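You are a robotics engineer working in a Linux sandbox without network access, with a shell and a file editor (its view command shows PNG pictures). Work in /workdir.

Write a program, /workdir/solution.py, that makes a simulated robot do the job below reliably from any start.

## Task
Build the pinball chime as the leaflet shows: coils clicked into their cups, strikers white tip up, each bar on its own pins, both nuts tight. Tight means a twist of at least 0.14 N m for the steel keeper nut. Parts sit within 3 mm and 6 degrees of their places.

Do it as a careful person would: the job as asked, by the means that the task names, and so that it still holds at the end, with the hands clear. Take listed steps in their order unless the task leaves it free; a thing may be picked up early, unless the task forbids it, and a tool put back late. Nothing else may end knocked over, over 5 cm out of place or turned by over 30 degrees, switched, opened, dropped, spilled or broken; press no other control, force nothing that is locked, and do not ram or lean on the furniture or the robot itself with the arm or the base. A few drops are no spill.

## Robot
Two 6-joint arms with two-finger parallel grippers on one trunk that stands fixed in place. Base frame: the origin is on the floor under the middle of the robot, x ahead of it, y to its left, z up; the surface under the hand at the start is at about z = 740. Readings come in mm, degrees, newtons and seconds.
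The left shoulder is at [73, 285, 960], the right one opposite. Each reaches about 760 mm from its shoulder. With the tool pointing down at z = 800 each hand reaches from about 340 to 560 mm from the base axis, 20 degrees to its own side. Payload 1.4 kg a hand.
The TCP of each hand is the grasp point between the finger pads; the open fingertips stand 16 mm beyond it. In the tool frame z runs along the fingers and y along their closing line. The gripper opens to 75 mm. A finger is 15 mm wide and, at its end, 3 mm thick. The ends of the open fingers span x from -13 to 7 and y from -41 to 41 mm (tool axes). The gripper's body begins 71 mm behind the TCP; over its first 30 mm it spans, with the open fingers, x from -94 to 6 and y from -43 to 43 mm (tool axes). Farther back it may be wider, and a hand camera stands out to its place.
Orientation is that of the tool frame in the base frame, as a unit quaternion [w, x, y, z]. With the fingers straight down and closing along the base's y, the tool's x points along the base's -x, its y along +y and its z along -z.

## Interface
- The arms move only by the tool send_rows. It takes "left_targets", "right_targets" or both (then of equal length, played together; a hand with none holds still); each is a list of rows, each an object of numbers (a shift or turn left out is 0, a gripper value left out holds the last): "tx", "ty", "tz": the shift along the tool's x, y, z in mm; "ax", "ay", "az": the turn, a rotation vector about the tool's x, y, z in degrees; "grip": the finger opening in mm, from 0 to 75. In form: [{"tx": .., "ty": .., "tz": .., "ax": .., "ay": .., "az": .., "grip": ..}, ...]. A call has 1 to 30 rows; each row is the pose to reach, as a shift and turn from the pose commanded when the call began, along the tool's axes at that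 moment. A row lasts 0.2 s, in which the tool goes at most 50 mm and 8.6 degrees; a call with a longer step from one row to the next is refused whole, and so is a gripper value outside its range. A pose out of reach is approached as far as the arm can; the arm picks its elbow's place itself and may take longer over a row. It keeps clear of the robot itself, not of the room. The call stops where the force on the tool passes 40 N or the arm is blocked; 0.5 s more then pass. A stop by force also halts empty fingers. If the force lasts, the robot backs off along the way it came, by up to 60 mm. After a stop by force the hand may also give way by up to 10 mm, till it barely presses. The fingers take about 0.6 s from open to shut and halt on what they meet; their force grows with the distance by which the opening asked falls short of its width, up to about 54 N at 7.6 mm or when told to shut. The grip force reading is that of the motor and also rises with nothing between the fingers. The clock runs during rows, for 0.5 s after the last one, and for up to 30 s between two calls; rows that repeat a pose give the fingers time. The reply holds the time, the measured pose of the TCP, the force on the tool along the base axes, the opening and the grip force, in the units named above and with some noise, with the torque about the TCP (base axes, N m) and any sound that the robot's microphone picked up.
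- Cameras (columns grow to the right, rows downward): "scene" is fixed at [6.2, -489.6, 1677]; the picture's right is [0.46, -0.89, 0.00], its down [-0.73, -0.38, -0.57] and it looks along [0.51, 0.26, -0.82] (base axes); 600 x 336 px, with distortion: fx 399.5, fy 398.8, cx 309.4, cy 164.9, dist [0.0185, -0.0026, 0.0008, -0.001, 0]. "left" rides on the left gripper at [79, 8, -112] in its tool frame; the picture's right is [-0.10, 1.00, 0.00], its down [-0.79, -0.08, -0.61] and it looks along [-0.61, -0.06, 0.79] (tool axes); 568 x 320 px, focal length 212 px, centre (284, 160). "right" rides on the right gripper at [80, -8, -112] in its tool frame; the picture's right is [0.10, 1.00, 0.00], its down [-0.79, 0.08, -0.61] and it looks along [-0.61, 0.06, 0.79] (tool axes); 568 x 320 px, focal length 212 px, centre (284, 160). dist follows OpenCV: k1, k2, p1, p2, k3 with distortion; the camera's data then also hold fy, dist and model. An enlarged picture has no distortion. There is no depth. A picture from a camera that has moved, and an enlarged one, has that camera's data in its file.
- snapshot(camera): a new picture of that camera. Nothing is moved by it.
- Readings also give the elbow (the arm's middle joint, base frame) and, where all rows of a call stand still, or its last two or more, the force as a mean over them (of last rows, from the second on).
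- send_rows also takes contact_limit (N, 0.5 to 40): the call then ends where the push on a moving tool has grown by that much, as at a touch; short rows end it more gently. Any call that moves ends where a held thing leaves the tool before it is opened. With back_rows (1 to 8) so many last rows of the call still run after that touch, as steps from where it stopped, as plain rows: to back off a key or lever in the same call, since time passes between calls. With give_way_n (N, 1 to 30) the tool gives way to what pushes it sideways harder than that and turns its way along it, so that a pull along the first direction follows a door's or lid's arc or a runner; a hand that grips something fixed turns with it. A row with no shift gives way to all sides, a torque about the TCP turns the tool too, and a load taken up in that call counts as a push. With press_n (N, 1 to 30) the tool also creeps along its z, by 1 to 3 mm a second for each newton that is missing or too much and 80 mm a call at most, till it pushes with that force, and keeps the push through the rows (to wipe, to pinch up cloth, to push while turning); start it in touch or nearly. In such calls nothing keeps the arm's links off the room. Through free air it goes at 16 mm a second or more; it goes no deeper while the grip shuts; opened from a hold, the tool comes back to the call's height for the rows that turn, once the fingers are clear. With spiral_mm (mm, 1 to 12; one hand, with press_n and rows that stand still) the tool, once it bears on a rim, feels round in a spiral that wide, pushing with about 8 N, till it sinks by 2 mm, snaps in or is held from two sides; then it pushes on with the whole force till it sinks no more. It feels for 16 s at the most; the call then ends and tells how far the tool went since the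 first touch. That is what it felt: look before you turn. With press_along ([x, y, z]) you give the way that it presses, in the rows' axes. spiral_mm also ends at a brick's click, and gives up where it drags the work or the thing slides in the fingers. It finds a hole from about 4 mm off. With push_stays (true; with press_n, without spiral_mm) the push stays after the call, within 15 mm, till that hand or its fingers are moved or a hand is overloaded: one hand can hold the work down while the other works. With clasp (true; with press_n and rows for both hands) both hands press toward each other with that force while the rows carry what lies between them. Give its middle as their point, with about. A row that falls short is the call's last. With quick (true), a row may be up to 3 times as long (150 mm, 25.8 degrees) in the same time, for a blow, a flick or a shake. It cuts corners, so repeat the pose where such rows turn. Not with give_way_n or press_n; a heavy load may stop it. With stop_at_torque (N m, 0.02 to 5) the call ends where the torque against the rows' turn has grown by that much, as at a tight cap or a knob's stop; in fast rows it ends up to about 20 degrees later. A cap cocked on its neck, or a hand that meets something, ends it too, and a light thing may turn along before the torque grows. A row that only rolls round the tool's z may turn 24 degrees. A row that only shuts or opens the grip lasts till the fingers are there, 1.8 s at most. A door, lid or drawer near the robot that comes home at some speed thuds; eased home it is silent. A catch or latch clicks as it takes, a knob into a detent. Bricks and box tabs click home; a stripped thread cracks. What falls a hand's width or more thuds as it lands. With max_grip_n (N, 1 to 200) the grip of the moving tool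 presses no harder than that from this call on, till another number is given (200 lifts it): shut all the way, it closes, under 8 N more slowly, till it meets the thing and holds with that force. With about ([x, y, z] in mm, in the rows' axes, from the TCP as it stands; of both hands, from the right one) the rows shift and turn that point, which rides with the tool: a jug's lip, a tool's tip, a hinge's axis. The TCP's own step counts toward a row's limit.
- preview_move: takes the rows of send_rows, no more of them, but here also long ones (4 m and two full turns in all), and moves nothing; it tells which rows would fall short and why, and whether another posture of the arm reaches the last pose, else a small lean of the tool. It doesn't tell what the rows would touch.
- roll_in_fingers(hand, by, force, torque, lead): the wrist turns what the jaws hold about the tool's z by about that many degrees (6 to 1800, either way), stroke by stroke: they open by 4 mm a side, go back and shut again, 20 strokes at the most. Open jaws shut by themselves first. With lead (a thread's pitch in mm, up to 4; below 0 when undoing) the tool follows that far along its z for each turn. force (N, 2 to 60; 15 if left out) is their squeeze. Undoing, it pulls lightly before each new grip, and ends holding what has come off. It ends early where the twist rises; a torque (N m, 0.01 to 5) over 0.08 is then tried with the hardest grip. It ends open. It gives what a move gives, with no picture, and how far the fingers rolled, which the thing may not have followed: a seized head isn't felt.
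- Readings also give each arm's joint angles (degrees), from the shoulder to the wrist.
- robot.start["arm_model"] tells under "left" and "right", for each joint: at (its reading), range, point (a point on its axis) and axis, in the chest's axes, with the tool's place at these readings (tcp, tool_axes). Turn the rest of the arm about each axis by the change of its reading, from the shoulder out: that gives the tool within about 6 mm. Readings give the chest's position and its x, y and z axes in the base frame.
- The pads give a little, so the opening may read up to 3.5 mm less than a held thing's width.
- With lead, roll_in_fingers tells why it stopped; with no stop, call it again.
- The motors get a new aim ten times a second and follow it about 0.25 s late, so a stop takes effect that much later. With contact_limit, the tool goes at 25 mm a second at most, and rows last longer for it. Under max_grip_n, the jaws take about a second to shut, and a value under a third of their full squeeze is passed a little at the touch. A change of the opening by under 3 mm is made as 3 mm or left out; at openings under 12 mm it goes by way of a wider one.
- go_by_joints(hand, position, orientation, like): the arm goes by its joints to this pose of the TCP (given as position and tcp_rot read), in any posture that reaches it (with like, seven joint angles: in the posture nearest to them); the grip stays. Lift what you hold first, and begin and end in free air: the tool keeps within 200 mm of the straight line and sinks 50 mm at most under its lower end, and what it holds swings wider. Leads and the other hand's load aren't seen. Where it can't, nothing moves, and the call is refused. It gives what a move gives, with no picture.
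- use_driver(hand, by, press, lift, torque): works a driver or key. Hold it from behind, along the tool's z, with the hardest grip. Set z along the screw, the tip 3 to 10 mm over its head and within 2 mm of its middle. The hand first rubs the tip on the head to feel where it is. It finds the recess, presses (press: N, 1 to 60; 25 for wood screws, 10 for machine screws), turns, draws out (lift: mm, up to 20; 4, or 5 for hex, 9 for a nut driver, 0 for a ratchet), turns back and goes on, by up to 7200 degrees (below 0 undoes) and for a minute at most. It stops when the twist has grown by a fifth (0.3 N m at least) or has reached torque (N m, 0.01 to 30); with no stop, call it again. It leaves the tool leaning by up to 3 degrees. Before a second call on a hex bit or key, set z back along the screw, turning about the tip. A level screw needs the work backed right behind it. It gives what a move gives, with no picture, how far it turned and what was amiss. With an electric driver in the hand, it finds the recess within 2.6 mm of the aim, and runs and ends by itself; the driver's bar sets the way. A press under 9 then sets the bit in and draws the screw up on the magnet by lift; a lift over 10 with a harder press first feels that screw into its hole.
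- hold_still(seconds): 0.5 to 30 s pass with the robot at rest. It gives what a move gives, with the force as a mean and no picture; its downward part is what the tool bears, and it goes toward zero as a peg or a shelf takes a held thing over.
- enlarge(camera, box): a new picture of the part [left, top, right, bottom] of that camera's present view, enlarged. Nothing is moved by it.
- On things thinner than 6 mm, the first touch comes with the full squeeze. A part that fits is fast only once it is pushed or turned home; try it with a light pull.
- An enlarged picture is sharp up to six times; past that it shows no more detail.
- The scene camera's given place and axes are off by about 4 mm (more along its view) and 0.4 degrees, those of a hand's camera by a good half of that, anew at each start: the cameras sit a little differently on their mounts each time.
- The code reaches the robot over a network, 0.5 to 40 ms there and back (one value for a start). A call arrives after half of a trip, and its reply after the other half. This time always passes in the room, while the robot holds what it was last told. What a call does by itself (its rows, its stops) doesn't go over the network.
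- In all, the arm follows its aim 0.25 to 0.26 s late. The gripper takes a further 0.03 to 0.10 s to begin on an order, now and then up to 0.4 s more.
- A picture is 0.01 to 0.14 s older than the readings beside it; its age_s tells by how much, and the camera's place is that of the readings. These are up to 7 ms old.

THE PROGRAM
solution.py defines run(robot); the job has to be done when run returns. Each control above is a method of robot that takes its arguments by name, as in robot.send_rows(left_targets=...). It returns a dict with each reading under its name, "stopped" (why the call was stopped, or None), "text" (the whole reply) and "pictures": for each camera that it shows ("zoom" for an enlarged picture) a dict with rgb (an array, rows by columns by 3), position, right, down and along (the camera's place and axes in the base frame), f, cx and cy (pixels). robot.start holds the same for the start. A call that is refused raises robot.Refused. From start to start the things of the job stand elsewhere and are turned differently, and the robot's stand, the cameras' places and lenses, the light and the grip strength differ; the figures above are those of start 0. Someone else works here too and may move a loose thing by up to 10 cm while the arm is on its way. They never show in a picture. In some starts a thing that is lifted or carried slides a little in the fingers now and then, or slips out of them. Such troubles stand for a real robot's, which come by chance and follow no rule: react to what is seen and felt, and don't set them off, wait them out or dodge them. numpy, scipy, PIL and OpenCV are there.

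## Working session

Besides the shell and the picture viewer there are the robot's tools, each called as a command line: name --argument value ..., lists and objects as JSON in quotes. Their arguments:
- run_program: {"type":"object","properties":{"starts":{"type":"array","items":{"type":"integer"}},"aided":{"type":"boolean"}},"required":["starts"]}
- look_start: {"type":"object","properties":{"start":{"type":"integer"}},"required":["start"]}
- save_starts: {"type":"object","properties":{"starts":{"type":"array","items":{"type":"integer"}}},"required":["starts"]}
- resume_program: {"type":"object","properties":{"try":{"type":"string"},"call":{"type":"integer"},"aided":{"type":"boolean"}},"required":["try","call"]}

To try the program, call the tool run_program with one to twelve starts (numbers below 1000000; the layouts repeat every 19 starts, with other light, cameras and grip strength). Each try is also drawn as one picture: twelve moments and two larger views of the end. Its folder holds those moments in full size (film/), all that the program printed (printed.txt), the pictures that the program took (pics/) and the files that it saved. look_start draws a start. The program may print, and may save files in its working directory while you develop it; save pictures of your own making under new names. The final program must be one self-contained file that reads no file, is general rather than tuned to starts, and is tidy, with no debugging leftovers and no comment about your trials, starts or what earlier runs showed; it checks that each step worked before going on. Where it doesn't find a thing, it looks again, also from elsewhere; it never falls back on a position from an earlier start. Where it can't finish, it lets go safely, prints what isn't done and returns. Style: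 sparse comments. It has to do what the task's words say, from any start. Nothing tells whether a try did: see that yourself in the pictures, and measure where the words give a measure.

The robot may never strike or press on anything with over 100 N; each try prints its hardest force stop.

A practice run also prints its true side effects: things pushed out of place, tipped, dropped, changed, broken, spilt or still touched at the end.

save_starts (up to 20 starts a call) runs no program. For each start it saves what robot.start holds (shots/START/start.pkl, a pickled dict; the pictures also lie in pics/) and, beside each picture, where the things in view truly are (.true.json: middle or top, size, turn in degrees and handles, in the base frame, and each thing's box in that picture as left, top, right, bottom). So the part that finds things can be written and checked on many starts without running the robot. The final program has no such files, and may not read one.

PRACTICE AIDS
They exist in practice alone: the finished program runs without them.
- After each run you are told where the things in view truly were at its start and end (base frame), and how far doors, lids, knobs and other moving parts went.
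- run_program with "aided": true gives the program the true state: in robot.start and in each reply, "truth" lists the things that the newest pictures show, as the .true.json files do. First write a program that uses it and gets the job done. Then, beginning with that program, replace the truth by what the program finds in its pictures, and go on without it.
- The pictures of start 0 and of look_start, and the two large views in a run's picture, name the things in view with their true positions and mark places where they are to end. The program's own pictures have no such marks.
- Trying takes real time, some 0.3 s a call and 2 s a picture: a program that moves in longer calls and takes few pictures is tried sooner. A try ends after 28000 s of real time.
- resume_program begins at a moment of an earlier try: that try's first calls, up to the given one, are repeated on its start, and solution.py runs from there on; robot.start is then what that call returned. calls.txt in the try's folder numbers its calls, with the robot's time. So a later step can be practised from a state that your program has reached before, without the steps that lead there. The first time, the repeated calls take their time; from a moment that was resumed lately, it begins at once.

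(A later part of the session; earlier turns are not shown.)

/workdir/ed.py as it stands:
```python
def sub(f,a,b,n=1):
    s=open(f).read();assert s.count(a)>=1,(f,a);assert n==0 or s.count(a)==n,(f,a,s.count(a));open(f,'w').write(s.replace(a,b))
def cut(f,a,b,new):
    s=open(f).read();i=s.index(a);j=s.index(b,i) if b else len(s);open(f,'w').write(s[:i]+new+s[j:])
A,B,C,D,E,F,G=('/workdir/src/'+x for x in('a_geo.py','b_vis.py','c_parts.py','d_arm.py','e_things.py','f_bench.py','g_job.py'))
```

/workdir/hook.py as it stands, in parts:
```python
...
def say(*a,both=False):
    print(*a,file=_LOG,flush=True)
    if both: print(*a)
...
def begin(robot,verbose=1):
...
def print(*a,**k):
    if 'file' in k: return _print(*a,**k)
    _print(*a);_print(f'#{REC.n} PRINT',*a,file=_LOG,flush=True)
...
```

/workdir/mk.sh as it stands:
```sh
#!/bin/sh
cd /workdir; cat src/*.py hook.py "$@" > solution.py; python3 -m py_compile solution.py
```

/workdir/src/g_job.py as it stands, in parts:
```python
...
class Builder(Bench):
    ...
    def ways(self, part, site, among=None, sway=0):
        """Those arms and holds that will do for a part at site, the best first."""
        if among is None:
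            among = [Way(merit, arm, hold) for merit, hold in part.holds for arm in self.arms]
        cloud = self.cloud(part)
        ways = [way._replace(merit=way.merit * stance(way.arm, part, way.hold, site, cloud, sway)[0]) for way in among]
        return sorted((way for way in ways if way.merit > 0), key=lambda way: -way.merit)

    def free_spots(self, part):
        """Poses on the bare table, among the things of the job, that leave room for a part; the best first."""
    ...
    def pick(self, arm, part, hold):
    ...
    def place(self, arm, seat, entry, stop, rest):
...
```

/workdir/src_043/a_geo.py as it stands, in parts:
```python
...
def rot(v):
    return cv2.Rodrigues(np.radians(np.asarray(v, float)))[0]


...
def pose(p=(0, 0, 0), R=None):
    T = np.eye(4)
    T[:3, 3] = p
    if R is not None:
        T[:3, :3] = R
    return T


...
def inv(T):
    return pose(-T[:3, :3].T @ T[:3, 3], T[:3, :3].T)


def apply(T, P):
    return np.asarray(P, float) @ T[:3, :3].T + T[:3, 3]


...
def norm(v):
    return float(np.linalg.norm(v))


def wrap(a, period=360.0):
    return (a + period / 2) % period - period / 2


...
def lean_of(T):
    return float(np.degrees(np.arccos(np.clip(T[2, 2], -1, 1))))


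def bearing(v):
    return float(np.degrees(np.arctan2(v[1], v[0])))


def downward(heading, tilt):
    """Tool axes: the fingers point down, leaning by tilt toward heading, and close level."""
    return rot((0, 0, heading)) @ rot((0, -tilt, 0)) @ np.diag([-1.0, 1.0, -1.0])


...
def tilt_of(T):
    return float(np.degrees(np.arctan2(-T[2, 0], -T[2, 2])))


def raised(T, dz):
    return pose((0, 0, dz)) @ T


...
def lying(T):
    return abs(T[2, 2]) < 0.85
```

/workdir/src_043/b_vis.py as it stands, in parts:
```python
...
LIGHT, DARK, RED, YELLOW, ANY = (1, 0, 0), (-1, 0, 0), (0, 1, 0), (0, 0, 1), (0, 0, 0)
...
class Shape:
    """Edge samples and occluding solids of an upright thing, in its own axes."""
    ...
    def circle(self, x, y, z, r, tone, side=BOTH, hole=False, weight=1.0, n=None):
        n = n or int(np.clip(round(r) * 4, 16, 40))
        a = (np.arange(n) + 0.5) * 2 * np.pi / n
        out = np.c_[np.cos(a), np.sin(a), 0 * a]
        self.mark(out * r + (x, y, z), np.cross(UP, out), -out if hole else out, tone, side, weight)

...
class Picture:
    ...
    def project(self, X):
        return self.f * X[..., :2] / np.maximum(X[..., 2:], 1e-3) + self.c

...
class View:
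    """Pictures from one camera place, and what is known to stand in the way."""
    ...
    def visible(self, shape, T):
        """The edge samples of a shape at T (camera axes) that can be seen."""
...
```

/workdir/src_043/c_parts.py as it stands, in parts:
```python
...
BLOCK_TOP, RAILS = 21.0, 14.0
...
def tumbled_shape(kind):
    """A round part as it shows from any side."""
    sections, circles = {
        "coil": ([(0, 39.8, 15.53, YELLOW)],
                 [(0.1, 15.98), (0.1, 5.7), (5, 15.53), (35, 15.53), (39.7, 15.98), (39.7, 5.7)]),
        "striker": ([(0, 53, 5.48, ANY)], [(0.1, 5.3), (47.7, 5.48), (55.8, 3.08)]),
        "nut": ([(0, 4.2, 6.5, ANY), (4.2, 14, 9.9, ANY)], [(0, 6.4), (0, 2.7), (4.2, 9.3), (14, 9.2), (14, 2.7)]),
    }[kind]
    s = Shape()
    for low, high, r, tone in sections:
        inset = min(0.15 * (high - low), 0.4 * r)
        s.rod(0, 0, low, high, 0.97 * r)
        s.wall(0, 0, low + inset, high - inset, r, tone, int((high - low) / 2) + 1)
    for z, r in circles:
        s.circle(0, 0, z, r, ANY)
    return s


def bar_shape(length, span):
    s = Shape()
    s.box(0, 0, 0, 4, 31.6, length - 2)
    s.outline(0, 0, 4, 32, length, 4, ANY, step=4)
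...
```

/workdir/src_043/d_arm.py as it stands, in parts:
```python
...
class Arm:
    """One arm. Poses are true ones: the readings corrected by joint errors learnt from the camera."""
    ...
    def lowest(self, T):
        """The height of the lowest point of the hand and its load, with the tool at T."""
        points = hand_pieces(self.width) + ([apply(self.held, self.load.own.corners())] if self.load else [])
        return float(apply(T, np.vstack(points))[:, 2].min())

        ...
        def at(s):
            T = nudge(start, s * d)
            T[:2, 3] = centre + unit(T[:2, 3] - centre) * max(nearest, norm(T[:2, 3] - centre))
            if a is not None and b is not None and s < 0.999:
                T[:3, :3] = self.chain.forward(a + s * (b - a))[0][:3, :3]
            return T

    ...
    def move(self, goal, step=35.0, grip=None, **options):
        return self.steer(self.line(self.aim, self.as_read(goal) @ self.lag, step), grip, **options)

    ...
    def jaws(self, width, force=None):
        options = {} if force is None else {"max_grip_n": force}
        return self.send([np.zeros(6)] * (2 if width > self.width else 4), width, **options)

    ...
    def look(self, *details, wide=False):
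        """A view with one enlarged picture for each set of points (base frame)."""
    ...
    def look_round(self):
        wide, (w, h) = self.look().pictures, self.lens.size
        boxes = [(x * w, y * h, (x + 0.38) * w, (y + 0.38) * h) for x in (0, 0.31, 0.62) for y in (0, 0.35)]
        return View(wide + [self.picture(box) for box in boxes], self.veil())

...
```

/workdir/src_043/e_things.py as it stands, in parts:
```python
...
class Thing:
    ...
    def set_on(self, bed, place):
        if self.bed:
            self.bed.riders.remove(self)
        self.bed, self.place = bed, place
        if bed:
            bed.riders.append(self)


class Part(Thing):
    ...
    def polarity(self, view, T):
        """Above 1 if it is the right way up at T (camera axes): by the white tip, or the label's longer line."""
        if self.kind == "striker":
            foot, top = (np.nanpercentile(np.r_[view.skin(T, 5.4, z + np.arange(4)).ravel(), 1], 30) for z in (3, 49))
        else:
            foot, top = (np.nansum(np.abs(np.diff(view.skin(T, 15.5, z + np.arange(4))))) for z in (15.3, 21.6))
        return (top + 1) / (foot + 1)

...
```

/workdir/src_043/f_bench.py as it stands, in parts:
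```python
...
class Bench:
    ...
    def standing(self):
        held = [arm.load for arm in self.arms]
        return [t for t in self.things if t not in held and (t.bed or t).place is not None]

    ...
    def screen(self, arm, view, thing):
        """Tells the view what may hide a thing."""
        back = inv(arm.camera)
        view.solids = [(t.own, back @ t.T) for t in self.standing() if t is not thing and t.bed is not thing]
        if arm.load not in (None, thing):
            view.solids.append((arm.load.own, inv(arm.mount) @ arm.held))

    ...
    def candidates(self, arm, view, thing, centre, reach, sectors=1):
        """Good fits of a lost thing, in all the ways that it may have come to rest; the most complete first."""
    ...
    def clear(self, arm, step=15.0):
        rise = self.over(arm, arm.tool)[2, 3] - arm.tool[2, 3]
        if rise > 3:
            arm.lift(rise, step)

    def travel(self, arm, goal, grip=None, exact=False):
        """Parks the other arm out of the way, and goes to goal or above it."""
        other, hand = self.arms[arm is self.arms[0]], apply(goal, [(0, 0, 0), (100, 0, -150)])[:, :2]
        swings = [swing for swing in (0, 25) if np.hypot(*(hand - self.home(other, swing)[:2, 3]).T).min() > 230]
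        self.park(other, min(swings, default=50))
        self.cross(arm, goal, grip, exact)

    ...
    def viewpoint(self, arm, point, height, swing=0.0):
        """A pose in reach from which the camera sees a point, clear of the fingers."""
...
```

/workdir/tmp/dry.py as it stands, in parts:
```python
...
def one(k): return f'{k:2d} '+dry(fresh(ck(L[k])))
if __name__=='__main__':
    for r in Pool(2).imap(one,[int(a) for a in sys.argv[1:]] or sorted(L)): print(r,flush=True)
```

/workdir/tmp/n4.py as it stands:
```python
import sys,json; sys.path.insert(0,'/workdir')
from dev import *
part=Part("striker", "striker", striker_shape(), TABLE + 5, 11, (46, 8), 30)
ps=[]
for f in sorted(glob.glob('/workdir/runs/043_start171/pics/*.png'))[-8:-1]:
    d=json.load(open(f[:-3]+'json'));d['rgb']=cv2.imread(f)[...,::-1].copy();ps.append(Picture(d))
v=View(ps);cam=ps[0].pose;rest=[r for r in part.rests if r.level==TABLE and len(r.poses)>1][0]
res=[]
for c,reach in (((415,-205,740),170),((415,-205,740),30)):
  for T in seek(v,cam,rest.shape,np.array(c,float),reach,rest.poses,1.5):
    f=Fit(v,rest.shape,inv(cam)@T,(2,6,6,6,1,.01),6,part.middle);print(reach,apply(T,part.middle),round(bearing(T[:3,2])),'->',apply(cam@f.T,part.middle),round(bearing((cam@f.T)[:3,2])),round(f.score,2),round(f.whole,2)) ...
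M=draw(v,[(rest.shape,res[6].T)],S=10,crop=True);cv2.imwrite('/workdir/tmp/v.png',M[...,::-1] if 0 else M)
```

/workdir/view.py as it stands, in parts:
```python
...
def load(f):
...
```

View /workdir/tmp/v.png

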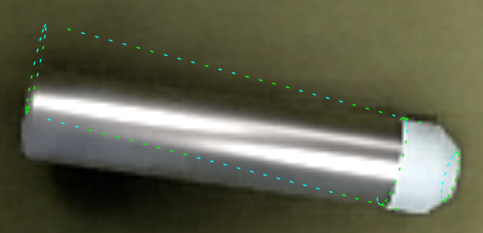

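```bash
cd /workdir && cat > e19.py <<'E'
KEEP=False
def run(robot):
    b=begin(robot)
    rng=np.random.default_rng(int(abs(b.frame.T[0,3])*1000));data=[]
    tb=[t for t in REC.truth if 'frame' in t['name']]
    def dump(tag,arm,view,p,true,centre):
        b.screen(arm,view,p)
        data.append(dict(tag=tag,kind=p.kind,pics=[dict(rgb=cv2.imencode('.jpg',q.rgb,[1,97])[1],f=q.f,c=q.c,pose=q.pose) for q in view.pictures],veil=view.veil,solids=[(vars(a),T) for a,T in view.solids],camera=arm.camera,true=true,centre=centre,block=b.block.T,frame=b.frame.T,others=[t.T for t in b.standing() if t.name==p.name and t is not p]))
        _pk.dump(data,open('data.pkl','wb'))
    known=[]
    for p,onblock in ((b.strikers[0],0),(b.strikers[1],1),(b.nuts[0],0),(b.nuts[1],1),(b.strikers[2],0)):
      try:
        w=b.ways(p,p.T)[0];arm=w.arm;home=p.T[:3,3].copy()
        b.pick(arm,p,w.hold);b.clear(arm)
        if onblock: at=apply(b.block.T,(-45,-30,BLOCK_TOP) if p.kind=='striker' else (45,-35,BLOCK_TOP))
        else: at=[s[:3,3] for s in b.free_spots(p) if all(norm((s[:3,3]-k)[:2])>55 for k in known)][0]
        way=bearing(at-arm.chain.base)+rng.uniform(-45,45)
        T=pose(at,downward(way,42 if tilt_of(arm.tool)<15 else -20));T[:3,3]+=at-apply(T@arm.held,(0,0,0));T=raised(T,at[2]+(6 if p.kind=='striker' else 22)-arm.lowest(T))
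        if p.kind=='nut': T=T@pose(R=rot((25,15,0)))
        b.travel(arm,T);arm.move(T,15);arm.load=None;arm.jaws(p.width+25);b.clear(arm);p.last_seen=at
        b.travel(arm,b.viewpoint(arm,at,170),0);view=arm.look_round()
        old=[np.array(k) for k in known]+[t.T[:3,3] for t in b.standing() if t.name==p.name]
        r=arm.robot.snapshot(camera='scene');ts=[t for t in REC.truth if t['name'].endswith(p.kind) and all(norm((np.array(t['centre'])-k)[:2])>16 for k in old)]
        if not ts: say('GONE',p.name);continue
        t=min(ts,key=lambda t:norm(t['centre']-at));c=np.array(t['centre'],float);known.append(c.copy())
        tf=[u for u in REC.truth if 'frame' in u['name']] or tb
        c[:2]+=b.frame.T[:2,3]-np.array(tf[0]['centre'][:2]) if tf else 0
        true=dict(c=c,yaw=t['yaw'],tilt=t['tilt']);say('DROP',p.name,at,true,both=False)
        dump('wide',arm,view,p,true,at)
        for swing in (0,45,-45):
            b.travel(arm,b.viewpoint(arm,c,120,swing),75);dump('close',arm,arm.look(c+34*np.vstack([np.eye(3),-np.eye(3)])),p,true,c)
      except Exception as e:
        say(_tb.format_exc())
        for arm in b.arms:
            if arm.load: arm.load=None;arm.jaws(70)
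E
./mk.sh e19.py
```

```text
(no output)
```

run_program --starts '[180,181,182,183,184,185,186,190]' --aided true

```text
start 180: the program ran to its end; ended at 308 s after 291 calls; force stops 0; side effects: none; picture: runs/044_start180/film.png
truly, at the start (base frame, mm): chime frame middle [466.0, 74.0, 784.0], turned -78.0 degrees; chime striker middle [540.0, -127.0, 773.0], turned -99.0 degrees; long chime bar middle [512.0, 331.0, 756.0], turned -66.0 degrees; chime striker middle [530.0, -188.0, 773.0], turned -99.0 degrees; medium chime bar middle [458.0, 451.0, 756.0], turned -66.0 degrees; chime striker middle [520.0, -250.0, 773.0], turned -99.0 degrees; short chime bar middle [485.0, 391.0, 756.0], turned -66.0 degrees; red keeper strip middle [292.0, 229.0, 756.0], turned -88.0 degrees; chime coil middle [608.0, -136.0, 781.0], turned -99.0 degrees; chime coil middle [597.0, -200.0, 781.0], turned -99.0 degrees; chime coil middle [587.0, -263.0, 781.0], turned -99.0 degrees; steel keeper nut middle [472.0, -143.0, 768.0], turned -99.0 degrees; steel keeper nut middle [460.0, -212.0, 768.0], turned -99.0 degrees; keeper rest middle [292.0, 229.0, 747.0], turned 2.0 degrees; chime bar rest middle [485.0, 391.0, 747.0], turned -66.0 degrees
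truly, at the end (base frame, mm): chime frame middle [466.0, 74.0, 784.0], turned -78.0 degrees; chime striker middle [478.0, -55.0, 746.0], turned 110.0 degrees; long chime bar middle [512.0, 331.0, 756.0], turned -66.0 degrees; chime striker middle [491.0, -98.0, 767.0], turned -96.0 degrees; medium chime bar middle [458.0, 451.0, 756.0], turned -66.0 degrees; chime striker middle [333.0, 17.0, 746.0], turned -52.0 degrees; short chime bar middle [485.0, 391.0, 756.0], turned -66.0 degrees; red keeper strip middle [292.0, 229.0, 756.0], turned -88.0 degrees; chime coil middle [608.0, -136.0, 781.0], turned -99.0 degrees; chime coil middle [597.0, -200.0, 781.0], turned -99.0 degrees; chime coil middle [587.0, -263.0, 781.0], turned -99.0 degrees; steel keeper nut middle [377.0, -8.0, 747.0], turned -112.0 degrees; steel keeper nut middle [489.0, -237.0, 768.0], turned -138.0 degrees; keeper rest middle [292.0, 229.0, 747.0], turned 2.0 degrees; chime parts block middle [530.0, -188.0, 750.0], turned -99.0 degrees; chime bar rest middle [485.0, 391.0, 747.0], turned -66.0 degrees

start 181: the program ran to its end; ended at 338 s after 312 calls; force stops 0; side effects: none; picture: runs/044_start181/film.png
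truly, at the start (base frame, mm): chime frame middle [421.0, 25.0, 784.0], turned -75.0 degrees; chime striker middle [468.0, -168.0, 773.0], turned -82.0 degrees; long chime bar middle [432.0, 282.0, 756.0], turned -96.0 degrees; chime striker middle [477.0, -230.0, 773.0], turned -82.0 degrees; medium chime bar middle [445.0, 414.0, 756.0], turned -96.0 degrees; short chime bar middle [439.0, 348.0, 756.0], turned -96.0 degrees; red keeper strip middle [262.0, 167.0, 756.0], turned -78.0 degrees; chime coil middle [535.0, -157.0, 781.0], turned -82.0 degrees; chime coil middle [544.0, -220.0, 781.0], turned -82.0 degrees; chime coil middle [553.0, -284.0, 781.0], turned -82.0 degrees; steel keeper nut middle [407.0, -204.0, 768.0], turned -82.0 degrees; steel keeper nut middle [417.0, -273.0, 768.0], turned -82.0 degrees; chime bar rest middle [439.0, 348.0, 747.0], turned -96.0 degrees; keeper rest middle [262.0, 167.0, 747.0], turned 12.0 degrees; chime parts block middle [477.0, -230.0, 750.0], turned -82.0 degrees
truly, at the end (base frame, mm): chime frame middle [421.0, 25.0, 784.0], turned -75.0 degrees; chime striker middle [302.0, -36.0, 746.0], turned -24.0 degrees; long chime bar middle [432.0, 282.0, 756.0], turned -96.0 degrees; chime striker middle [440.0, -203.0, 767.0], turned 133.0 degrees; medium chime bar middle [445.0, 414.0, 756.0], turned -96.0 degrees; chime striker middle [534.0, 40.0, 746.0], turned -14.0 degrees; short chime bar middle [439.0, 348.0, 756.0], turned -96.0 degrees; red keeper strip middle [262.0, 167.0, 756.0], turned -78.0 degrees; chime coil middle [535.0, -157.0, 781.0], turned -82.0 degrees; chime coil middle [544.0, -220.0, 781.0], turned -82.0 degrees; chime coil middle [494.0, -231.0, 781.0], turned -86.0 degrees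; steel keeper nut middle [339.0, -101.0, 747.0], turned 72.0 degrees; steel keeper nut middle [444.0, -288.0, 768.0], turned -130.0 degrees; chime leaflet middle [713.0, 114.0, 873.0], turned -80.0 degrees; keeper rest middle [262.0, 167.0, 747.0], turned 12.0 degrees; chime parts block middle [477.0, -230.0, 750.0], turned -82.0 degrees

start 182: the program ran to its end; ended at 258 s after 238 calls; force stops 0; side effects: none; picture: runs/044_start182/film.png
truly, at the start (base frame, mm): chime frame middle [502.0, 109.0, 784.0], turned -78.0 degrees; chime striker middle [572.0, -87.0, 773.0], turned -89.0 degrees; long chime bar middle [459.0, 327.0, 756.0], turned -100.0 degrees; chime striker middle [574.0, -149.0, 773.0], turned -89.0 degrees; medium chime bar middle [481.0, 457.0, 756.0], turned -100.0 degrees; chime striker middle [575.0, -211.0, 773.0], turned -89.0 degrees; short chime bar middle [470.0, 392.0, 756.0], turned -100.0 degrees; red keeper strip middle [332.0, 238.0, 756.0], turned -78.0 degrees; chime coil middle [640.0, -84.0, 781.0], turned -89.0 degrees; chime coil middle [642.0, -148.0, 781.0], turned -89.0 degrees; chime coil middle [643.0, -212.0, 781.0], turned -89.0 degrees; steel keeper nut middle [508.0, -116.0, 768.0], turned -89.0 degrees; steel keeper nut middle [510.0, -186.0, 768.0], turned -89.0 degrees; keeper rest middle [332.0, 238.0, 747.0], turned 12.0 degrees; chime bar rest middle [470.0, 392.0, 747.0], turned -100.0 degrees; chime parts block middle [574.0, -149.0, 750.0], turned -89.0 degrees
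truly, at the end (base frame, mm): chime frame middle [502.0, 109.0, 784.0], turned -78.0 degrees; chime striker middle [554.0, -63.0, 767.0], turned -81.0 degrees; long chime bar middle [459.0, 327.0, 756.0], turned -100.0 degrees; chime striker middle [565.0, -146.0, 789.0], turned -89.0 degrees; medium chime bar middle [481.0, 457.0, 756.0], turned -100.0 degrees; chime striker middle [445.0, -26.0, 746.0], turned 102.0 degrees; short chime bar middle [470.0, 392.0, 756.0], turned -100.0 degrees; red keeper strip middle [332.0, 238.0, 756.0], turned -78.0 degrees; chime coil middle [640.0, -84.0, 781.0], turned -89.0 degrees; chime coil middle [642.0, -148.0, 781.0], turned -89.0 degrees; chime coil middle [643.0, -212.0, 781.0], turned -89.0 degrees; steel keeper nut middle [399.0, -25.0, 747.0], turned -77.0 degrees; steel keeper nut middle [495.0, -192.0, 768.0], turned -103.0 degrees; chime parts block middle [574.0, -149.0, 750.0], turned -89.0 degrees; keeper rest middle [332.0, 238.0, 747.0], turned 12.0 degrees; chime bar rest middle [470.0, 392.0, 747.0], turned -100.0 degrees

start 183: the program ran to its end; ended at 338 s after 315 calls; force stops 0; side effects: none; picture: runs/044_start183/film.png
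truly, at the start (base frame, mm): chime frame middle [466.0, 74.0, 784.0], turned -78.0 degrees; chime striker middle [513.0, -151.0, 773.0], turned -104.0 degrees; long chime bar middle [507.0, 303.0, 756.0], turned -59.0 degrees; chime striker middle [498.0, -211.0, 773.0], turned -104.0 degrees; medium chime bar middle [438.0, 416.0, 756.0], turned -59.0 degrees; chime striker middle [483.0, -271.0, 773.0], turned -104.0 degrees; short chime bar middle [472.0, 360.0, 756.0], turned -59.0 degrees; red keeper strip middle [292.0, 232.0, 756.0], turned -83.0 degrees; chime coil middle [579.0, -166.0, 781.0], turned -104.0 degrees; chime coil middle [564.0, -228.0, 781.0], turned -104.0 degrees; chime coil middle [548.0, -290.0, 781.0], turned -104.0 degrees; steel keeper nut middle [443.0, -161.0, 768.0], turned -104.0 degrees; steel keeper nut middle [426.0, -229.0, 768.0], turned -104.0 degrees; keeper rest middle [292.0, 232.0, 747.0], turned 7.0 degrees; chime bar rest middle [472.0, 360.0, 747.0], turned -59.0 degrees; chime parts block middle [498.0, -211.0, 750.0], turned -104.0 degrees
truly, at the end (base frame, mm): chime frame middle [466.0, 74.0, 784.0], turned -78.0 degrees; chime striker middle [353.0, -24.0, 746.0], turned 2.0 degrees; long chime bar middle [507.0, 303.0, 756.0], turned -59.0 degrees; chime striker middle [468.0, -188.0, 767.0], turned 131.0 degrees; medium chime bar middle [438.0, 416.0, 756.0], turned -59.0 degrees; chime striker middle [364.0, -98.0, 746.0], turned -22.0 degrees; short chime bar middle [472.0, 360.0, 756.0], turned -59.0 degrees; red keeper strip middle [292.0, 232.0, 756.0], turned -83.0 degrees; chime coil middle [580.0, -166.0, 781.0], turned -104.0 degrees; chime coil middle [564.0, -228.0, 781.0], turned -104.0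 degrees; chime coil middle [548.0, -290.0, 781.0], turned -104.0 degrees; steel keeper nut middle [346.0, 45.0, 747.0], turned -99.0 degrees; steel keeper nut middle [453.0, -257.0, 768.0], turned -124.0 degrees; chime parts block middle [498.0, -211.0, 750.0], turned -104.0 degrees; keeper rest middle [292.0, 232.0, 747.0], turned 7.0 degrees; chime bar rest middle [472.0, 360.0, 747.0], turned -59.0 degrees

start 184: the program ran to its end; ended at 272 s after 254 calls; force stops 0; side effects: none; picture: runs/044_start184/film.png
truly, at the start (base frame, mm): chime frame middle [481.0, 88.0, 784.0], turned -85.0 degrees; chime striker middle [524.0, -99.0, 773.0], turned -78.0 degrees; long chime bar middle [481.0, 347.0, 756.0], turned -96.0 degrees; chime striker middle [536.0, -159.0, 773.0], turned -78.0 degrees; medium chime bar middle [495.0, 478.0, 756.0], turned -96.0 degrees; chime striker middle [549.0, -220.0, 773.0], turned -78.0 degrees; short chime bar middle [488.0, 412.0, 756.0], turned -96.0 degrees; red keeper strip middle [332.0, 238.0, 756.0], turned -78.0 degrees; chime coil middle [590.0, -83.0, 781.0], turned -78.0 degrees; chime coil middle [603.0, -146.0, 781.0], turned -78.0 degrees; chime coil middle [616.0, -208.0, 781.0], turned -78.0 degrees; steel keeper nut middle [466.0, -138.0, 768.0], turned -78.0 degrees; steel keeper nut middle [480.0, -207.0, 768.0], turned -78.0 degrees; keeper rest middle [332.0, 238.0, 747.0], turned 12.0 degrees; chime bar rest middle [488.0, 412.0, 747.0], turned -96.0 degrees; chime parts block middle [536.0, -159.0, 750.0], turned -78.0 degrees
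truly, at the end (base frame, mm): chime frame middle [481.0, 88.0, 784.0], turned -85.0 degrees; chime striker middle [494.0, -49.0, 746.0], turned -62.0 degrees; long chime bar middle [481.0, 347.0, 756.0], turned -96.0 degrees; chime striker middle [542.0, -136.0, 767.0], turned -54.0 degrees; medium chime bar middle [495.0, 478.0, 756.0], turned -96.0 degrees; chime striker middle [369.0, -66.0, 746.0], turned -62.0 degrees; short chime bar middle [488.0, 412.0, 756.0], turned -96.0 degrees; red keeper strip middle [332.0, 238.0, 756.0], turned -78.0 degrees; chime coil middle [590.0, -83.0, 781.0], turned -78.0 degrees; chime coil middle [603.0, -146.0, 781.0], turned -78.0 degrees; chime coil middle [616.0, -208.0, 781.0], turned -78.0 degrees; steel keeper nut middle [378.0, 28.0, 747.0], turned 161.0 degrees; steel keeper nut middle [511.0, -223.0, 768.0], turned -101.0 degrees; chime parts block middle [536.0, -159.0, 750.0], turned -78.0 degrees; keeper rest middle [332.0, 238.0, 747.0], turned 12.0 degrees; chime bar rest middle [488.0, 412.0, 747.0], turned -96.0 degrees

start 185: the program ran to its end; ended at 280 s after 265 calls; force stops 0; side effects: none; picture: runs/044_start185/film.png
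truly, at the start (base frame, mm): chime frame middle [502.0, 109.0, 784.0], turned -78.0 degrees; chime striker middle [567.0, -89.0, 773.0], turned -90.0 degrees; long chime bar middle [501.0, 322.0, 756.0], turned -66.0 degrees; chime striker middle [568.0, -151.0, 773.0], turned -90.0 degrees; medium chime bar middle [447.0, 442.0, 756.0], turned -66.0 degrees; chime striker middle [568.0, -213.0, 773.0], turned -90.0 degrees; short chime bar middle [474.0, 382.0, 756.0], turned -66.0 degrees; red keeper strip middle [332.0, 238.0, 756.0], turned -78.0 degrees; chime coil middle [635.0, -86.0, 781.0], turned -90.0 degrees; chime coil middle [636.0, -150.0, 781.0], turned -90.0 degrees; chime coil middle [636.0, -214.0, 781.0], turned -90.0 degrees; steel keeper nut middle [503.0, -116.0, 768.0], turned -90.0 degrees; steel keeper nut middle [503.0, -186.0, 768.0], turned -90.0 degrees; keeper rest middle [332.0, 238.0, 747.0], turned 12.0 degrees; chime bar rest middle [474.0, 382.0, 747.0], turned -66.0 degrees; chime parts block middle [568.0, -151.0, 750.0], turned -90.0 degrees
truly, at the end (base frame, mm): chime frame middle [502.0, 109.0, 784.0], turned -78.0 degrees; chime striker middle [502.0, -37.0, 746.0], turned -62.0 degrees; long chime bar middle [501.0, 322.0, 756.0], turned -66.0 degrees; chime striker middle [557.0, -143.0, 789.0], turned -89.0 degrees; medium chime bar middle [447.0, 442.0, 756.0], turned -66.0 degrees; chime striker middle [478.0, -60.0, 766.0], turned -58.0 degrees; short chime bar middle [474.0, 382.0, 756.0], turned -66.0 degrees; red keeper strip middle [332.0, 238.0, 756.0], turned -78.0 degrees; chime coil middle [635.0, -86.0, 781.0], turned -90.0 degrees; chime coil middle [636.0, -150.0, 781.0], turned -90.0 degrees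; chime coil middle [636.0, -214.0, 781.0], turned -90.0 degrees; steel keeper nut middle [391.0, -22.0, 747.0], turned -34.0 degrees; steel keeper nut middle [531.0, -205.0, 768.0], turned -137.0 degrees; chime parts block middle [568.0, -151.0, 750.0], turned -90.0 degrees; keeper rest middle [332.0, 238.0, 747.0], turned 12.0 degrees; chime bar rest middle [474.0, 382.0, 747.0], turned -66.0 degrees

start 186: the program ran to its end; ended at 335 s after 317 calls; force stops 0; side effects: none; picture: runs/044_start186/film.png
truly, at the start (base frame, mm): chime frame middle [483.0, 88.0, 784.0], turned -83.0 degrees; chime striker middle [524.0, -99.0, 773.0], turned -78.0 degrees; long chime bar middle [457.0, 332.0, 756.0], turned -91.0 degrees; chime striker middle [536.0, -160.0, 773.0], turned -78.0 degrees; medium chime bar middle [460.0, 464.0, 756.0], turned -91.0 degrees; chime striker middle [549.0, -220.0, 773.0], turned -78.0 degrees; short chime bar middle [458.0, 398.0, 756.0], turned -91.0 degrees; red keeper strip middle [332.0, 238.0, 756.0], turned -78.0 degrees; chime coil middle [590.0, -83.0, 781.0], turned -78.0 degrees; chime coil middle [603.0, -146.0, 781.0], turned -78.0 degrees; chime coil middle [616.0, -209.0, 781.0], turned -78.0 degrees; steel keeper nut middle [466.0, -138.0, 768.0], turned -78.0 degrees; steel keeper nut middle [480.0, -207.0, 768.0], turned -78.0 degrees; keeper rest middle [332.0, 238.0, 747.0], turned 12.0 degrees; chime bar rest middle [458.0, 398.0, 747.0], turned -91.0 degrees
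truly, at the end (base frame, mm): chime frame middle [483.0, 88.0, 784.0], turned -83.0 degrees; chime striker middle [467.0, -62.0, 746.0], turned -61.0 degrees; long chime bar middle [457.0, 332.0, 756.0], turned -91.0 degrees; chime striker middle [361.0, -46.0, 746.0], turned 157.0 degrees; medium chime bar middle [460.0, 464.0, 756.0], turned -91.0 degrees; chime striker middle [316.0, 51.0, 746.0], turned -21.0 degrees; short chime bar middle [458.0, 398.0, 756.0], turned -91.0 degrees; red keeper strip middle [332.0, 238.0, 756.0], turned -78.0 degrees; chime coil middle [590.0, -83.0, 781.0], turned -78.0 degrees; chime coil middle [603.0, -146.0, 781.0], turned -78.0 degrees; chime coil middle [616.0, -209.0, 781.0], turned -78.0 degrees; steel keeper nut middle [402.0, 14.0, 750.0], turned -172.0 degrees; steel keeper nut middle [515.0, -273.0, 747.0], turned -141.0 degrees; keeper rest middle [332.0, 238.0, 747.0], turned 12.0 degrees; chime bar rest middle [458.0, 398.0, 747.0], turned -91.0 degrees; chime parts block middle [536.0, -160.0, 750.0], turned -78.0 degrees

start 190: the program ran to its end; ended at 323 s after 301 calls; force stops 0; side effects: none; picture: runs/044_start190/film.png
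truly, at the start (base frame, mm): chime frame middle [532.0, -278.0, 784.0], turned -123.0 degrees; chime striker middle [443.0, -456.0, 773.0], turned -118.0 degrees; long chime bar middle [678.0, -70.0, 756.0], turned -124.0 degrees; chime striker middle [414.0, -511.0, 773.0], turned -118.0 degrees; medium chime bar middle [752.0, 39.0, 756.0], turned -124.0 degrees; chime striker middle [385.0, -565.0, 773.0], turned -118.0 degrees; short chime bar middle [715.0, -15.0, 756.0], turned -124.0 degrees; red keeper strip middle [503.0, -62.0, 756.0], turned -124.0 degrees; chime coil middle [504.0, -486.0, 781.0], turned -118.0 degrees; chime coil middle [474.0, -543.0, 781.0], turned -118.0 degrees; chime coil middle [444.0, -599.0, 781.0], turned -118.0 degrees; steel keeper nut middle [373.0, -449.0, 768.0], turned -118.0 degrees; steel keeper nut middle [340.0, -511.0, 768.0], turned -118.0 degrees; keeper rest middle [503.0, -62.0, 747.0], turned -34.0 degrees; chime parts block middle [414.0, -511.0, 750.0], turned -118.0 degrees
truly, at the end (base frame, mm): chime frame middle [532.0, -278.0, 784.0], turned -123.0 degrees; chime striker middle [548.0, -111.0, 746.0], turned -44.0 degrees; long chime bar middle [678.0, -70.0, 756.0], turned -124.0 degrees; chime striker middle [391.0, -513.0, 766.0], turned 100.0 degrees; medium chime bar middle [752.0, 39.0, 756.0], turned -124.0 degrees; chime striker middle [652.0, -12.0, 746.0], turned -38.0 degrees; short chime bar middle [715.0, -15.0, 756.0], turned -124.0 degrees; red keeper strip middle [502.0, -62.0, 756.0], turned -122.0 degrees; chime coil middle [504.0, -486.0, 781.0], turned -118.0 degrees; chime coil middle [474.0, -543.0, 781.0], turned -118.0 degrees; chime coil middle [444.0, -599.0, 781.0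], turned -118.0 degrees; steel keeper nut middle [418.0, -205.0, 749.0], turned -164.0 degrees; steel keeper nut middle [350.0, -536.0, 768.0], turned -150.0 degrees; keeper rest middle [503.0, -62.0, 747.0], turned -34.0 degrees; chime bar rest middle [715.0, -15.0, 747.0], turned -124.0 degrees
```

```bash
cd /workdir && cat > bm.py <<'E'
from dev import *
def sh(d):
    s=Shape();vars(s).update(d);return s
def items(kind=None,tag=None):
    for f in sorted(glob.glob('/workdir/runs/044_*/data.pkl')):
        for k,d in enumerate(pickle.load(open(f,'rb'))):
            if kind in(None,d['kind']) and tag in(None,d['tag']): d['id']=f'{f[-12:-9]}.{k}';yield d
def view_of(d):
    ps=[Picture(dict(rgb=cv2.imdecode(p['rgb'],1),f=p['f'],cx=p['c'][0]+.5,cy=p['c'][1]+.5,position=p['pose'][:3,3],right=p['pose'][:3,0],down=p['pose'][:3,1],along=p['pose'][:3,2])) for p in d['pics']]
    v=View(ps,d['veil']);v.solids=[(sh(a),b) for a,b in d['solids']];return v
class FakeArm: load=None
def bench_of(d):
    old=Arm.__init__;Arm.__init__=lambda *a:None
    class R: start={}
    try: b=Builder(R)
    finally: Arm.__init__=old
    a=FakeArm();a.camera=d['camera'];b.trained=[a];b.arms=[a];b.block.T=d['block'];b.frame.T=d['frame'];b.screen=lambda *k:None
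    ps={'striker':b.strikers,'nut':b.nuts}[d['kind']]
    for q in ps: q.set_on(None,None)
    for q,T in zip(ps[1:],d['others']): q.set_on(None,T)
    return b,a,ps[0]
def crop(d,v,c,size=190,marks=()):
    p=v.pictures[-1];X=apply(inv(d['camera']),c);uv=p.project(X);k=size/(p.f*74/X[2])
    A=np.array([[k,0,size/2-k*uv[0]],[0,k,size/2-k*uv[1]]]);M=cv2.warpAffine(p.rgb[...,::-1],A,(size,size),flags=cv2.INTER_AREA)
    for s,T in marks:
        for q in p.project(v.visible(s,T)[2]): M[tuple(np.clip((A@np.r_[q,1]).round().astype(int)[::-1],0,size-1))]=(0,0,255)
    cv2.putText(M,d['id'],(2,11),0,.4,(0,255,255),1);return M
def sheet(ims,n=8):
    ims=ims+[0*ims[0]]*(-len(ims)%n);cv2.imwrite('/workdir/tmp/v.png',np.vstack([np.hstack(ims[i:i+n]) for i in range(0,len(ims),n)]))
if __name__=='__main__':
    L=list(items('striker','close'));print(len(L));sheet([crop(d,view_of(d),d['true']['c'],170) for d in L[::3]+L[1::3][:10]],8)
E
python3 bm.py; grep -c "GONE\|Traceback" runs/044_*/log.txt | tr '\n' ' '
```

```text
42
runs/044_start180/log.txt:1 runs/044_start181/log.txt:0 runs/044_start182/log.txt:4 runs/044_start183/log.txt:0 runs/044_start184/log.txt:2 runs/044_start185/log.txt:3 runs/044_start186/log.txt:1 runs/044_start190/log.txt:0 
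```

View /workdir/tmp/v.png

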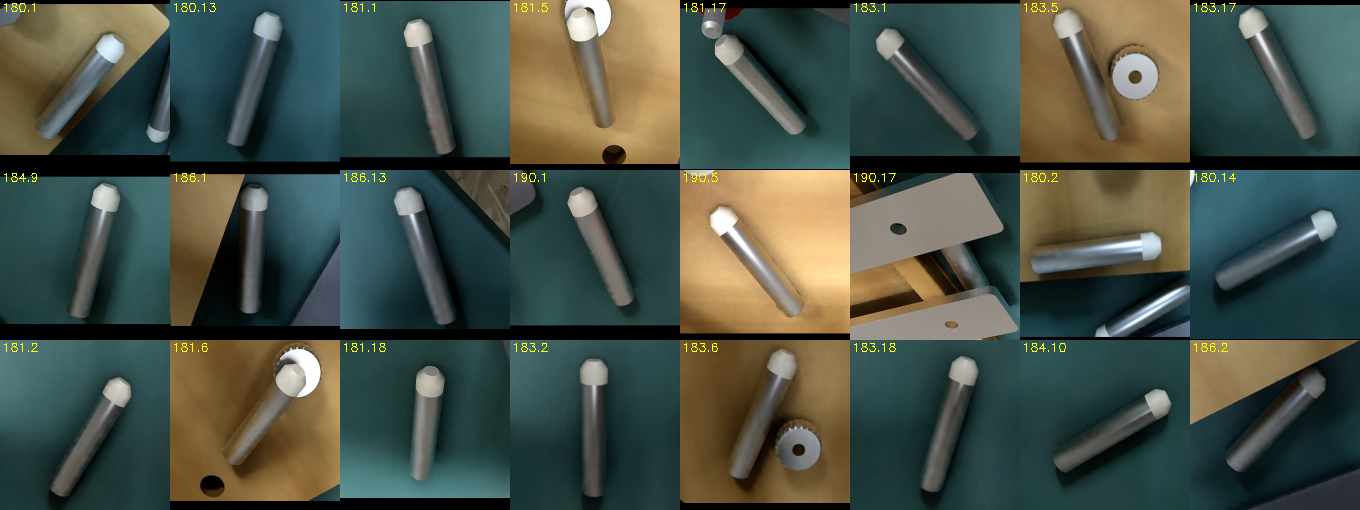

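```bash
cd /workdir && nproc && cat > bm1.py <<'E'
from bm import *
from multiprocessing import Pool
import time
kind,tag=sys.argv[1:3];L=list(items(kind,tag))
def one(i):
    d=L[i];v=view_of(d);b,a,p=bench_of(d);c=d['true']['c'];t=time.time()
    if tag=='wide':
        fs=b.candidates(a,v,p,d['centre'],170);pts=[apply(f.place,p.middle) for f in fs]
        r=next((k for k,q in enumerate(pts) if norm((q-c)[:2])<14),None);o=next((f for f,q in zip(fs,pts) if norm((q-c)[:2])>20),None)
        return f"{d['id']} "+('MISS' if r is None else f"#{r} {fs[r].score:.2f}/{fs[r].whole:.2f}")+(f" ({o.score:.2f}/{o.whole:.2f})" if o else ''),None
    fs=b.candidates(a,v,p,c,18,12)
    if not fs: return f"{d['id']} NONE",crop(d,v,c,130)
    f=fs[0];pol=p.polarity(v,f.T) if kind!='nut' else 0
    return f"{d['id']} {f.score:.2f}/{f.whole:.2f} l{lean_of(f.place):.0f}:{d['true']['tilt']} a{wrap(bearing(f.place[:3,2])-d['true']['yaw']-90) if lying(f.place) else 0:.0f} p{pol:.1f}",crop(d,v,c,130 if len(sys.argv)<4 else 200,[(f.rest.shape,f.T)])
if __name__=='__main__':
    R=Pool(4).map(one,range(len(L)));print(' | '.join(r[0] for r in R))
    if tag=='close': sheet([r[1] for r in R],9)
E
time python3 bm1.py striker wide; time python3 bm1.py striker close
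```

```text
2
180.0 #0 0.81/0.75 (0.66/0.61) | 180.12 #2 0.61/0.61 (0.76/0.70) | 181.0 #0 0.75/0.74 (0.64/0.48) | 181.4 #0 0.66/0.38 (0.70/0.18) | 181.16 #0 0.87/0.84 (0.86/0.44) | 183.0 #0 0.61/0.51 | 183.4 #3 0.65/0.57 (0.86/0.84) | 183.16 #2 0.61/0.54 (0.82/0.77) | 184.8 #3 0.60/0.58 (0.82/0.78) | 186.0 #0 0.85/0.74 (0.91/0.41) | 186.12 #3 0.56/0.54 (0.81/0.75) | 190.0 #0 0.80/0.74 (0.62/0.52) | 190.4 #0 0.83/0.81 (0.59/0.42) | 190.16 MISS (0.90/0.61)
180.1 0.82/0.77 l89:90 a-179 p2.8 | 180.2 0.81/0.75 l90:90 a-179 p2.1 | 180.3 0.78/0.74 l90:90 a-180 p2.7 | 180.13 0.67/0.64 l90:90 a-178 p2.7 | 180.14 0.80/0.76 l90:90 a-178 p2.5 | 180.15 0.63/0.49 l90:90 a-177 p2.6 | 181.1 0.72/0.65 l90:90 a179 p3.0 | 181.2 0.72/0.68 l90:90 a-0 p0.2 | 181.3 0.77/0.74 l90:90 a-180 p2.8 | 181.5 0.57/0.33 l90:69 a179 p0.0 | 181.6 0.66/0.35 l90:69 a173 p0.0 | 181.7 0.58/0.48 l90:69 a4 p0.4 | 181.17 0.85/0.83 l90:90 a178 p1.7 | 181.18 0.84/0.76 l90:90 a179 p1.8 | 181.19 0.86/0.69 l90:90 a179 p4.1 | 183.1 0.69/0.64 l90:90 a-178 p2.9 | 183.2 0.56/0.53 l90:90 a-179 p3.2 | 183.3 0.71/0.68 l90:90 a-179 p2.9 | 183.5 0.71/0.65 l90:90 a-180 p2.4 | 183.6 0.73/0.72 l90:90 a-180 p2.2 | 183.7 0.80/0.77 l90:90 a180 p2.2 | 183.17 0.69/0.55 l90:90 a180 p2.3 | 183.18 0.70/0.68 l90:90 a-179 p2.2 | 183.19 0.83/0.78 l90:90 a180 p2.1 | 184.9 0.77/0.76 l90:90 a180 p3.3 | 184.10 0.81/0.78 l90:90 a179 p2.7 | 184.11 0.75/0.72 l90:90 a179 p2.8 | 186.1 0.85/0.82 l90:90 a-179 p2.6 | 186.2 0.81/0.81 l90:90 a-179 p1.3 | 186.3 0.66/0.57 l90:90 a-180 p2.8 | 186.13 0.83/0.82 l90:90 a179 p2.4 | 186.14 0.77/0.75 l90:90 a180 p2.6 | 186.15 0.75/0.72 l90:90 a178 p2.3 | 190.1 0.91/0.90 l90:90 a-179 p1.9 | 190.2 0.87/0.86 l90:90 a-179 p2.3 | 190.3 0.86/0.84 l90:90 a-179 p1.9 | 190.5 0.76/0.75 l90:90 a2 p2.0 | 190.6 0.68/0.66 l89:90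 a2 p2.1 | 190.7 0.83/0.80 l89:90 a2 p1.8 | 190.17 0.55/0.35 l90:90 a-170 p1.0 | 190.18 0.82/0.44 l90:90 a-179 p1.0 | 190.19 0.84/0.59 l90:90 a-179 p0.5
real	0m38.142s
user	1m10.015s
sys	0m2.253s

real	2m14.174s
user	4m15.005s
sys	0m0.292s
```

```bash
cd /workdir && python3 - <<'E'
from ed import *
sub(C,'''        "striker": ([(0, 53, 5.48, ANY)], [(0.1, 5.3), (47.7, 5.48), (55.8, 3.08)]),
''','''        "striker": ([(0, 47.7, 5.48, ANY), (47.7, 53, 5.48, ANY)], [(0.1, 5.3), (47.7, 5.48), (55.8, 3.08)]),
''')
sub(C,'''        s.circle(0, 0, z, r, ANY)
    return s


def bar_shape''','''        s.circle(0, 0, z, r, ANY)
    if kind == "striker":  # the white tip shows far better than the mirroring steel
        s.marks[s.marks[:, 2] > 47, -1], s.walls[s.walls[:, 2] > 47, -1] = 2, 5
    return s


def bar_shape''')
E
time python3 bm1.py striker wide; time python3 bm1.py striker close; python3 tmp/n4.py | head -6
```

```text
180.0 #0 0.79/0.77 (0.67/0.61) | 180.12 #3 0.66/0.60 (0.79/0.70) | 181.0 #0 0.77/0.76 (0.68/0.55) | 181.4 #3 0.56/0.39 (0.81/0.64) | 181.16 #0 0.86/0.84 (0.86/0.44) | 183.0 #0 0.70/0.52 (0.55/0.44) | 183.4 #1 0.72/0.58 (0.85/0.83) | 183.16 #2 0.69/0.65 (0.80/0.77) | 184.8 #2 0.67/0.57 (0.80/0.77) | 186.0 #0 0.85/0.75 (0.59/0.57) | 186.12 #2 0.65/0.57 (0.77/0.72) | 190.0 #0 0.81/0.73 (0.60/0.38) | 190.4 #0 0.84/0.83 (0.59/0.42) | 190.16 MISS (0.64/0.53)
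180.1 0.85/0.77 l89:90 a-179 p2.8 | 180.2 0.81/0.75 l90:90 a-179 p2.1 | 180.3 0.82/0.74 l90:90 a-179 p2.7 | 180.13 0.73/0.63 l90:90 a-178 p2.7 | 180.14 0.84/0.79 l90:90 a-178 p2.5 | 180.15 0.74/0.59 l90:90 a-179 p2.5 | 181.1 0.78/0.67 l90:90 a179 p3.0 | 181.2 0.71/0.61 l90:90 a-178 p3.6 | 181.3 0.81/0.75 l90:90 a-180 p2.8 | 181.5 0.57/0.21 l90:69 a179 p0.0 | 181.6 0.62/0.41 l90:69 a-7 p36.2 | 181.7 0.61/0.48 l90:69 a-176 p2.0 | 181.17 0.87/0.85 l90:90 a178 p1.7 | 181.18 0.86/0.76 l90:90 a179 p1.8 | 181.19 0.89/0.61 l90:90 a179 p4.2 | 183.1 0.76/0.66 l90:90 a-178 p2.9 | 183.2 0.65/0.60 l90:90 a-179 p3.2 | 183.3 0.73/0.73 l89:90 a-179 p2.9 | 183.5 0.76/0.65 l90:90 a-180 p2.3 | 183.6 0.79/0.76 l90:90 a-180 p2.2 | 183.7 0.82/0.77 l89:90 a180 p2.2 | 183.17 0.75/0.56 l90:90 a-180 p2.3 | 183.18 0.76/0.76 l90:90 a-179 p2.2 | 183.19 0.86/0.77 l89:90 a180 p2.2 | 184.9 0.82/0.78 l89:90 a179 p3.3 | 184.10 0.82/0.79 l90:90 a180 p2.7 | 184.11 0.79/0.71 l90:90 a179 p2.8 | 186.1 0.88/0.87 l90:90 a-179 p2.6 | 186.2 0.77/0.75 l90:90 a-180 p1.3 | 186.3 0.73/0.56 l89:90 a-180 p2.8 | 186.13 0.84/0.84 l90:90 a180 p2.5 | 186.14 0.81/0.75 l90:90 a180 p2.6 | 186.15 0.82/0.76 l90:90 a180 p2.7 | 190.1 0.91/0.90 l90:90 a-179 p1.9 | 190.2 0.87/0.85 l90:90 a-179 p2.3 | 190.3 0.85/0.84 l89:90 a-179 p1.9 | 190.5 0.79/0.75 l89:90 a2 p2.0 | 190.6 0.76/0.72 l89:90 a2 p2.1 | 190.7 0.83/0.82 l89:90 a2 p1.9 | 190.17 0.71/0.24 l90:90 a2 p1.0 | 190.18 0.82/0.27 l90:90 a-179 p1.0 | 190.19 0.83/0.38 l90:90 a-179 p0.5
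170 [ 410.5 -200.5  745.5] 110 -> [ 409.8  -201.84  747.91] 107 0.62 0.48
170 [ 523.  -247.   745.5] 0 -> [ 522.45 -247.97  744.38] -3 0.6 0.54
170 [460.  -80.5 745.5] -120 -> [463.15 -78.61 746.75] -123 0.7 0.7
170 [ 349.  -131.5  745.5] 60 -> [ 351.06 -129.93  745.41] 58 0.61 0.49
170 [322.  -43.  745.5] 160 -> [321.72 -44.84 745.48] 156 0.47 0.42
170 [ 409.  -208.   745.5] -80 -> [ 409.69 -207.26  745.32] -75 0.33 0.28
real	0m30.644s
user	0m58.006s
sys	0m1.994s

real	2m1.727s
user	3m53.304s
sys	0m0.190s
```

```bash
cd /workdir && for f in runs/02[5-9]_*/log.txt runs/03[0-4]_*/log.txt runs/043_*/log.txt; do grep -A1 "left the tool" $f | grep -v "^--" | sed 's/  */ /g' | paste - - | sed -E 's/.*(#[0-9]+) t=[0-9.]+ send_rows (.) ([0-9]+r \[[^]]*\]).* p=(\[[^]]*\]).*in row ([0-9]+).*(the [a-z ]+ was lost|TRUTH.*|$)/\1 \2 \3 \4 row \5 \6/' | cut -c1-130 | sed "s/^/$(echo $f | cut -c6-17) $(grep -c '^DONE' $f) /"; done | head -40
```

```text
031_start100 1 #1078 r 5r [-0.7 1.4 -0.7 4.7 -0. 6.4] [503.7, -18.8, 837.6] row 5 
033_start130 0 #232 l 9r [-29.2 -1.8 -76.3 -0. -0. -0. ] [338.7, -23.2, 862.9] row 7 
034_start133 1 #1055 r 4r [-0. 0.7 -0.2 3. 0.1 2.8] [605.5, -198.0, 833.6] row 3 
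034_start133 1 #1079 r 4r [-0. 0.6 -0.2 3. 0.1 2.8] [612.3, -203.6, 837.9] row 3 
034_start133 1 #1102 r 4r [-0.1 0.6 -0. 3. 0.1 2.8] [610.2, -203.2, 828.8] row 1 
034_start133 1 #1115 r 5r [-0. 0.9 0.1 5.9 0.2 5.4] [615.9, -229.7, 846.9] row 5 
034_start135 1 #202 r 16r [39.5 -1.9 66.9 0.1 -1.7 0.1] [373.3, 16.8, 810.1] row 6 
034_start137 1 #1154 l 5r [-0.2 1.8 -0.8 5.9 0.3 5.3] [557.3, 39.5, 845.7] row 5 
034_start145 1 #1137 r 5r [1.4 2. 1.6 5.9 0. 5.5] [502.7, 8.2, 841.3] row 5 
034_start145 1 #1162 r 5r [1.3 2. 1.5 5.8 0. 5.5] [505.8, 5.8, 856.2] row 5 
034_start147 1 #615 l 9r [ 1.4 -0.7 -73.8 0. 0. 0. ] [497.5, 322.2, 859.1] row 8 
034_start151 1 #168 r 20r [ 14.8 277.3 -11.2 -8.5 -1.3 -17.5] [526.7, -82.7, 876.6] row 5 
043_start171 0 #339 r 9r [ -9.7 0.7 -73.5 0. -0. 0. ] [411.0, -508.0, 892.6] row 8 
043_start174 1 #669 l 9r [-24.4 2.2 -71.7 -0. -0. -0. ] [536.9, 417.3, 835.5] row 5 
043_start178 1 #513 l 9r [ 0.1 -0. -71.1 0. -0. -0. ] [442.5, 328.8, 850.8] row 7 
043_start179 1 #963 r 19r [-107.4 184.4 74.9 -10.1 0.3 -14.6] [527.9, -46.1, 879.2] row 8 
043_start179 1 #1012 r 16r [59.5 -2.2 57.8 0.5 -0.3 -0.1] [374.6, 4.0, 794.9] row 10 sed: -e expression #1, char 16: unknown option to 's'
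sed: -e expression #1, char 18: number option to 's' command may not be zero
sed: -e expression #1, char 18: number option to 's' command may not be zero
sed: -e expression #1, char 18: number option to 's' command may not be zero
sed: -e expression #1, char 18: number option to 's' command may not be zero
sed: -e expression #1, char 20: unknown option to 's'
sed: -e expression #1, char 20: unknown option to 's'
sed: -e expression #1, char 18: number option to 's' command may not be zero
sed: -e expression #1, char 18: number option to 's' command may not be zero
sed: -e expression #1, char 18: number option to 's' command may not be zero
sed: -e expression #1, char 18: number option to 's' command may not be zero
sed: -e expression #1, char 20: unknown option to 's'
sed: -e expression #1, char 18: number option to 's' command may not be zero
sed: -e expression #1, char 18: number option to 's' command may not be zero
sed: -e expression #1, char 18: number option to 's' command may not be zero
sed: -e expression #1, char 20: unknown option to 's'
sed: -e expression #1, char 20: unknown option to 's'
sed: -e expression #1, char 20: unknown option to 's'
sed: -e expression #1, char 20: unknown option to 's'
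sed: -e expression #1, char 20: unknown option to 's'
sed: -e expression #1, char 20: unknown option to 's'
sed: -e expression #1, char 20: unknown option to 's'
sed: -e expression #1, char 18: number option to 's' command may not be zero
sed: -e expression #1, char 20: unknown option to 's'
sed: -e expression #1, char 18: number option to 's' command may not be zero
sed: -e expression #1, char 18: number option to 's' command may not be zero
sed: -e expression #1, char 18: number option to 's' command may not be zero
sed: -e expression #1, char 20: unknown option to 's'
sed: -e expression #1, char 18: number option to 's' command may not be zero
sed: -e expression #1, char 18: number option to 's' command may not be zero
```

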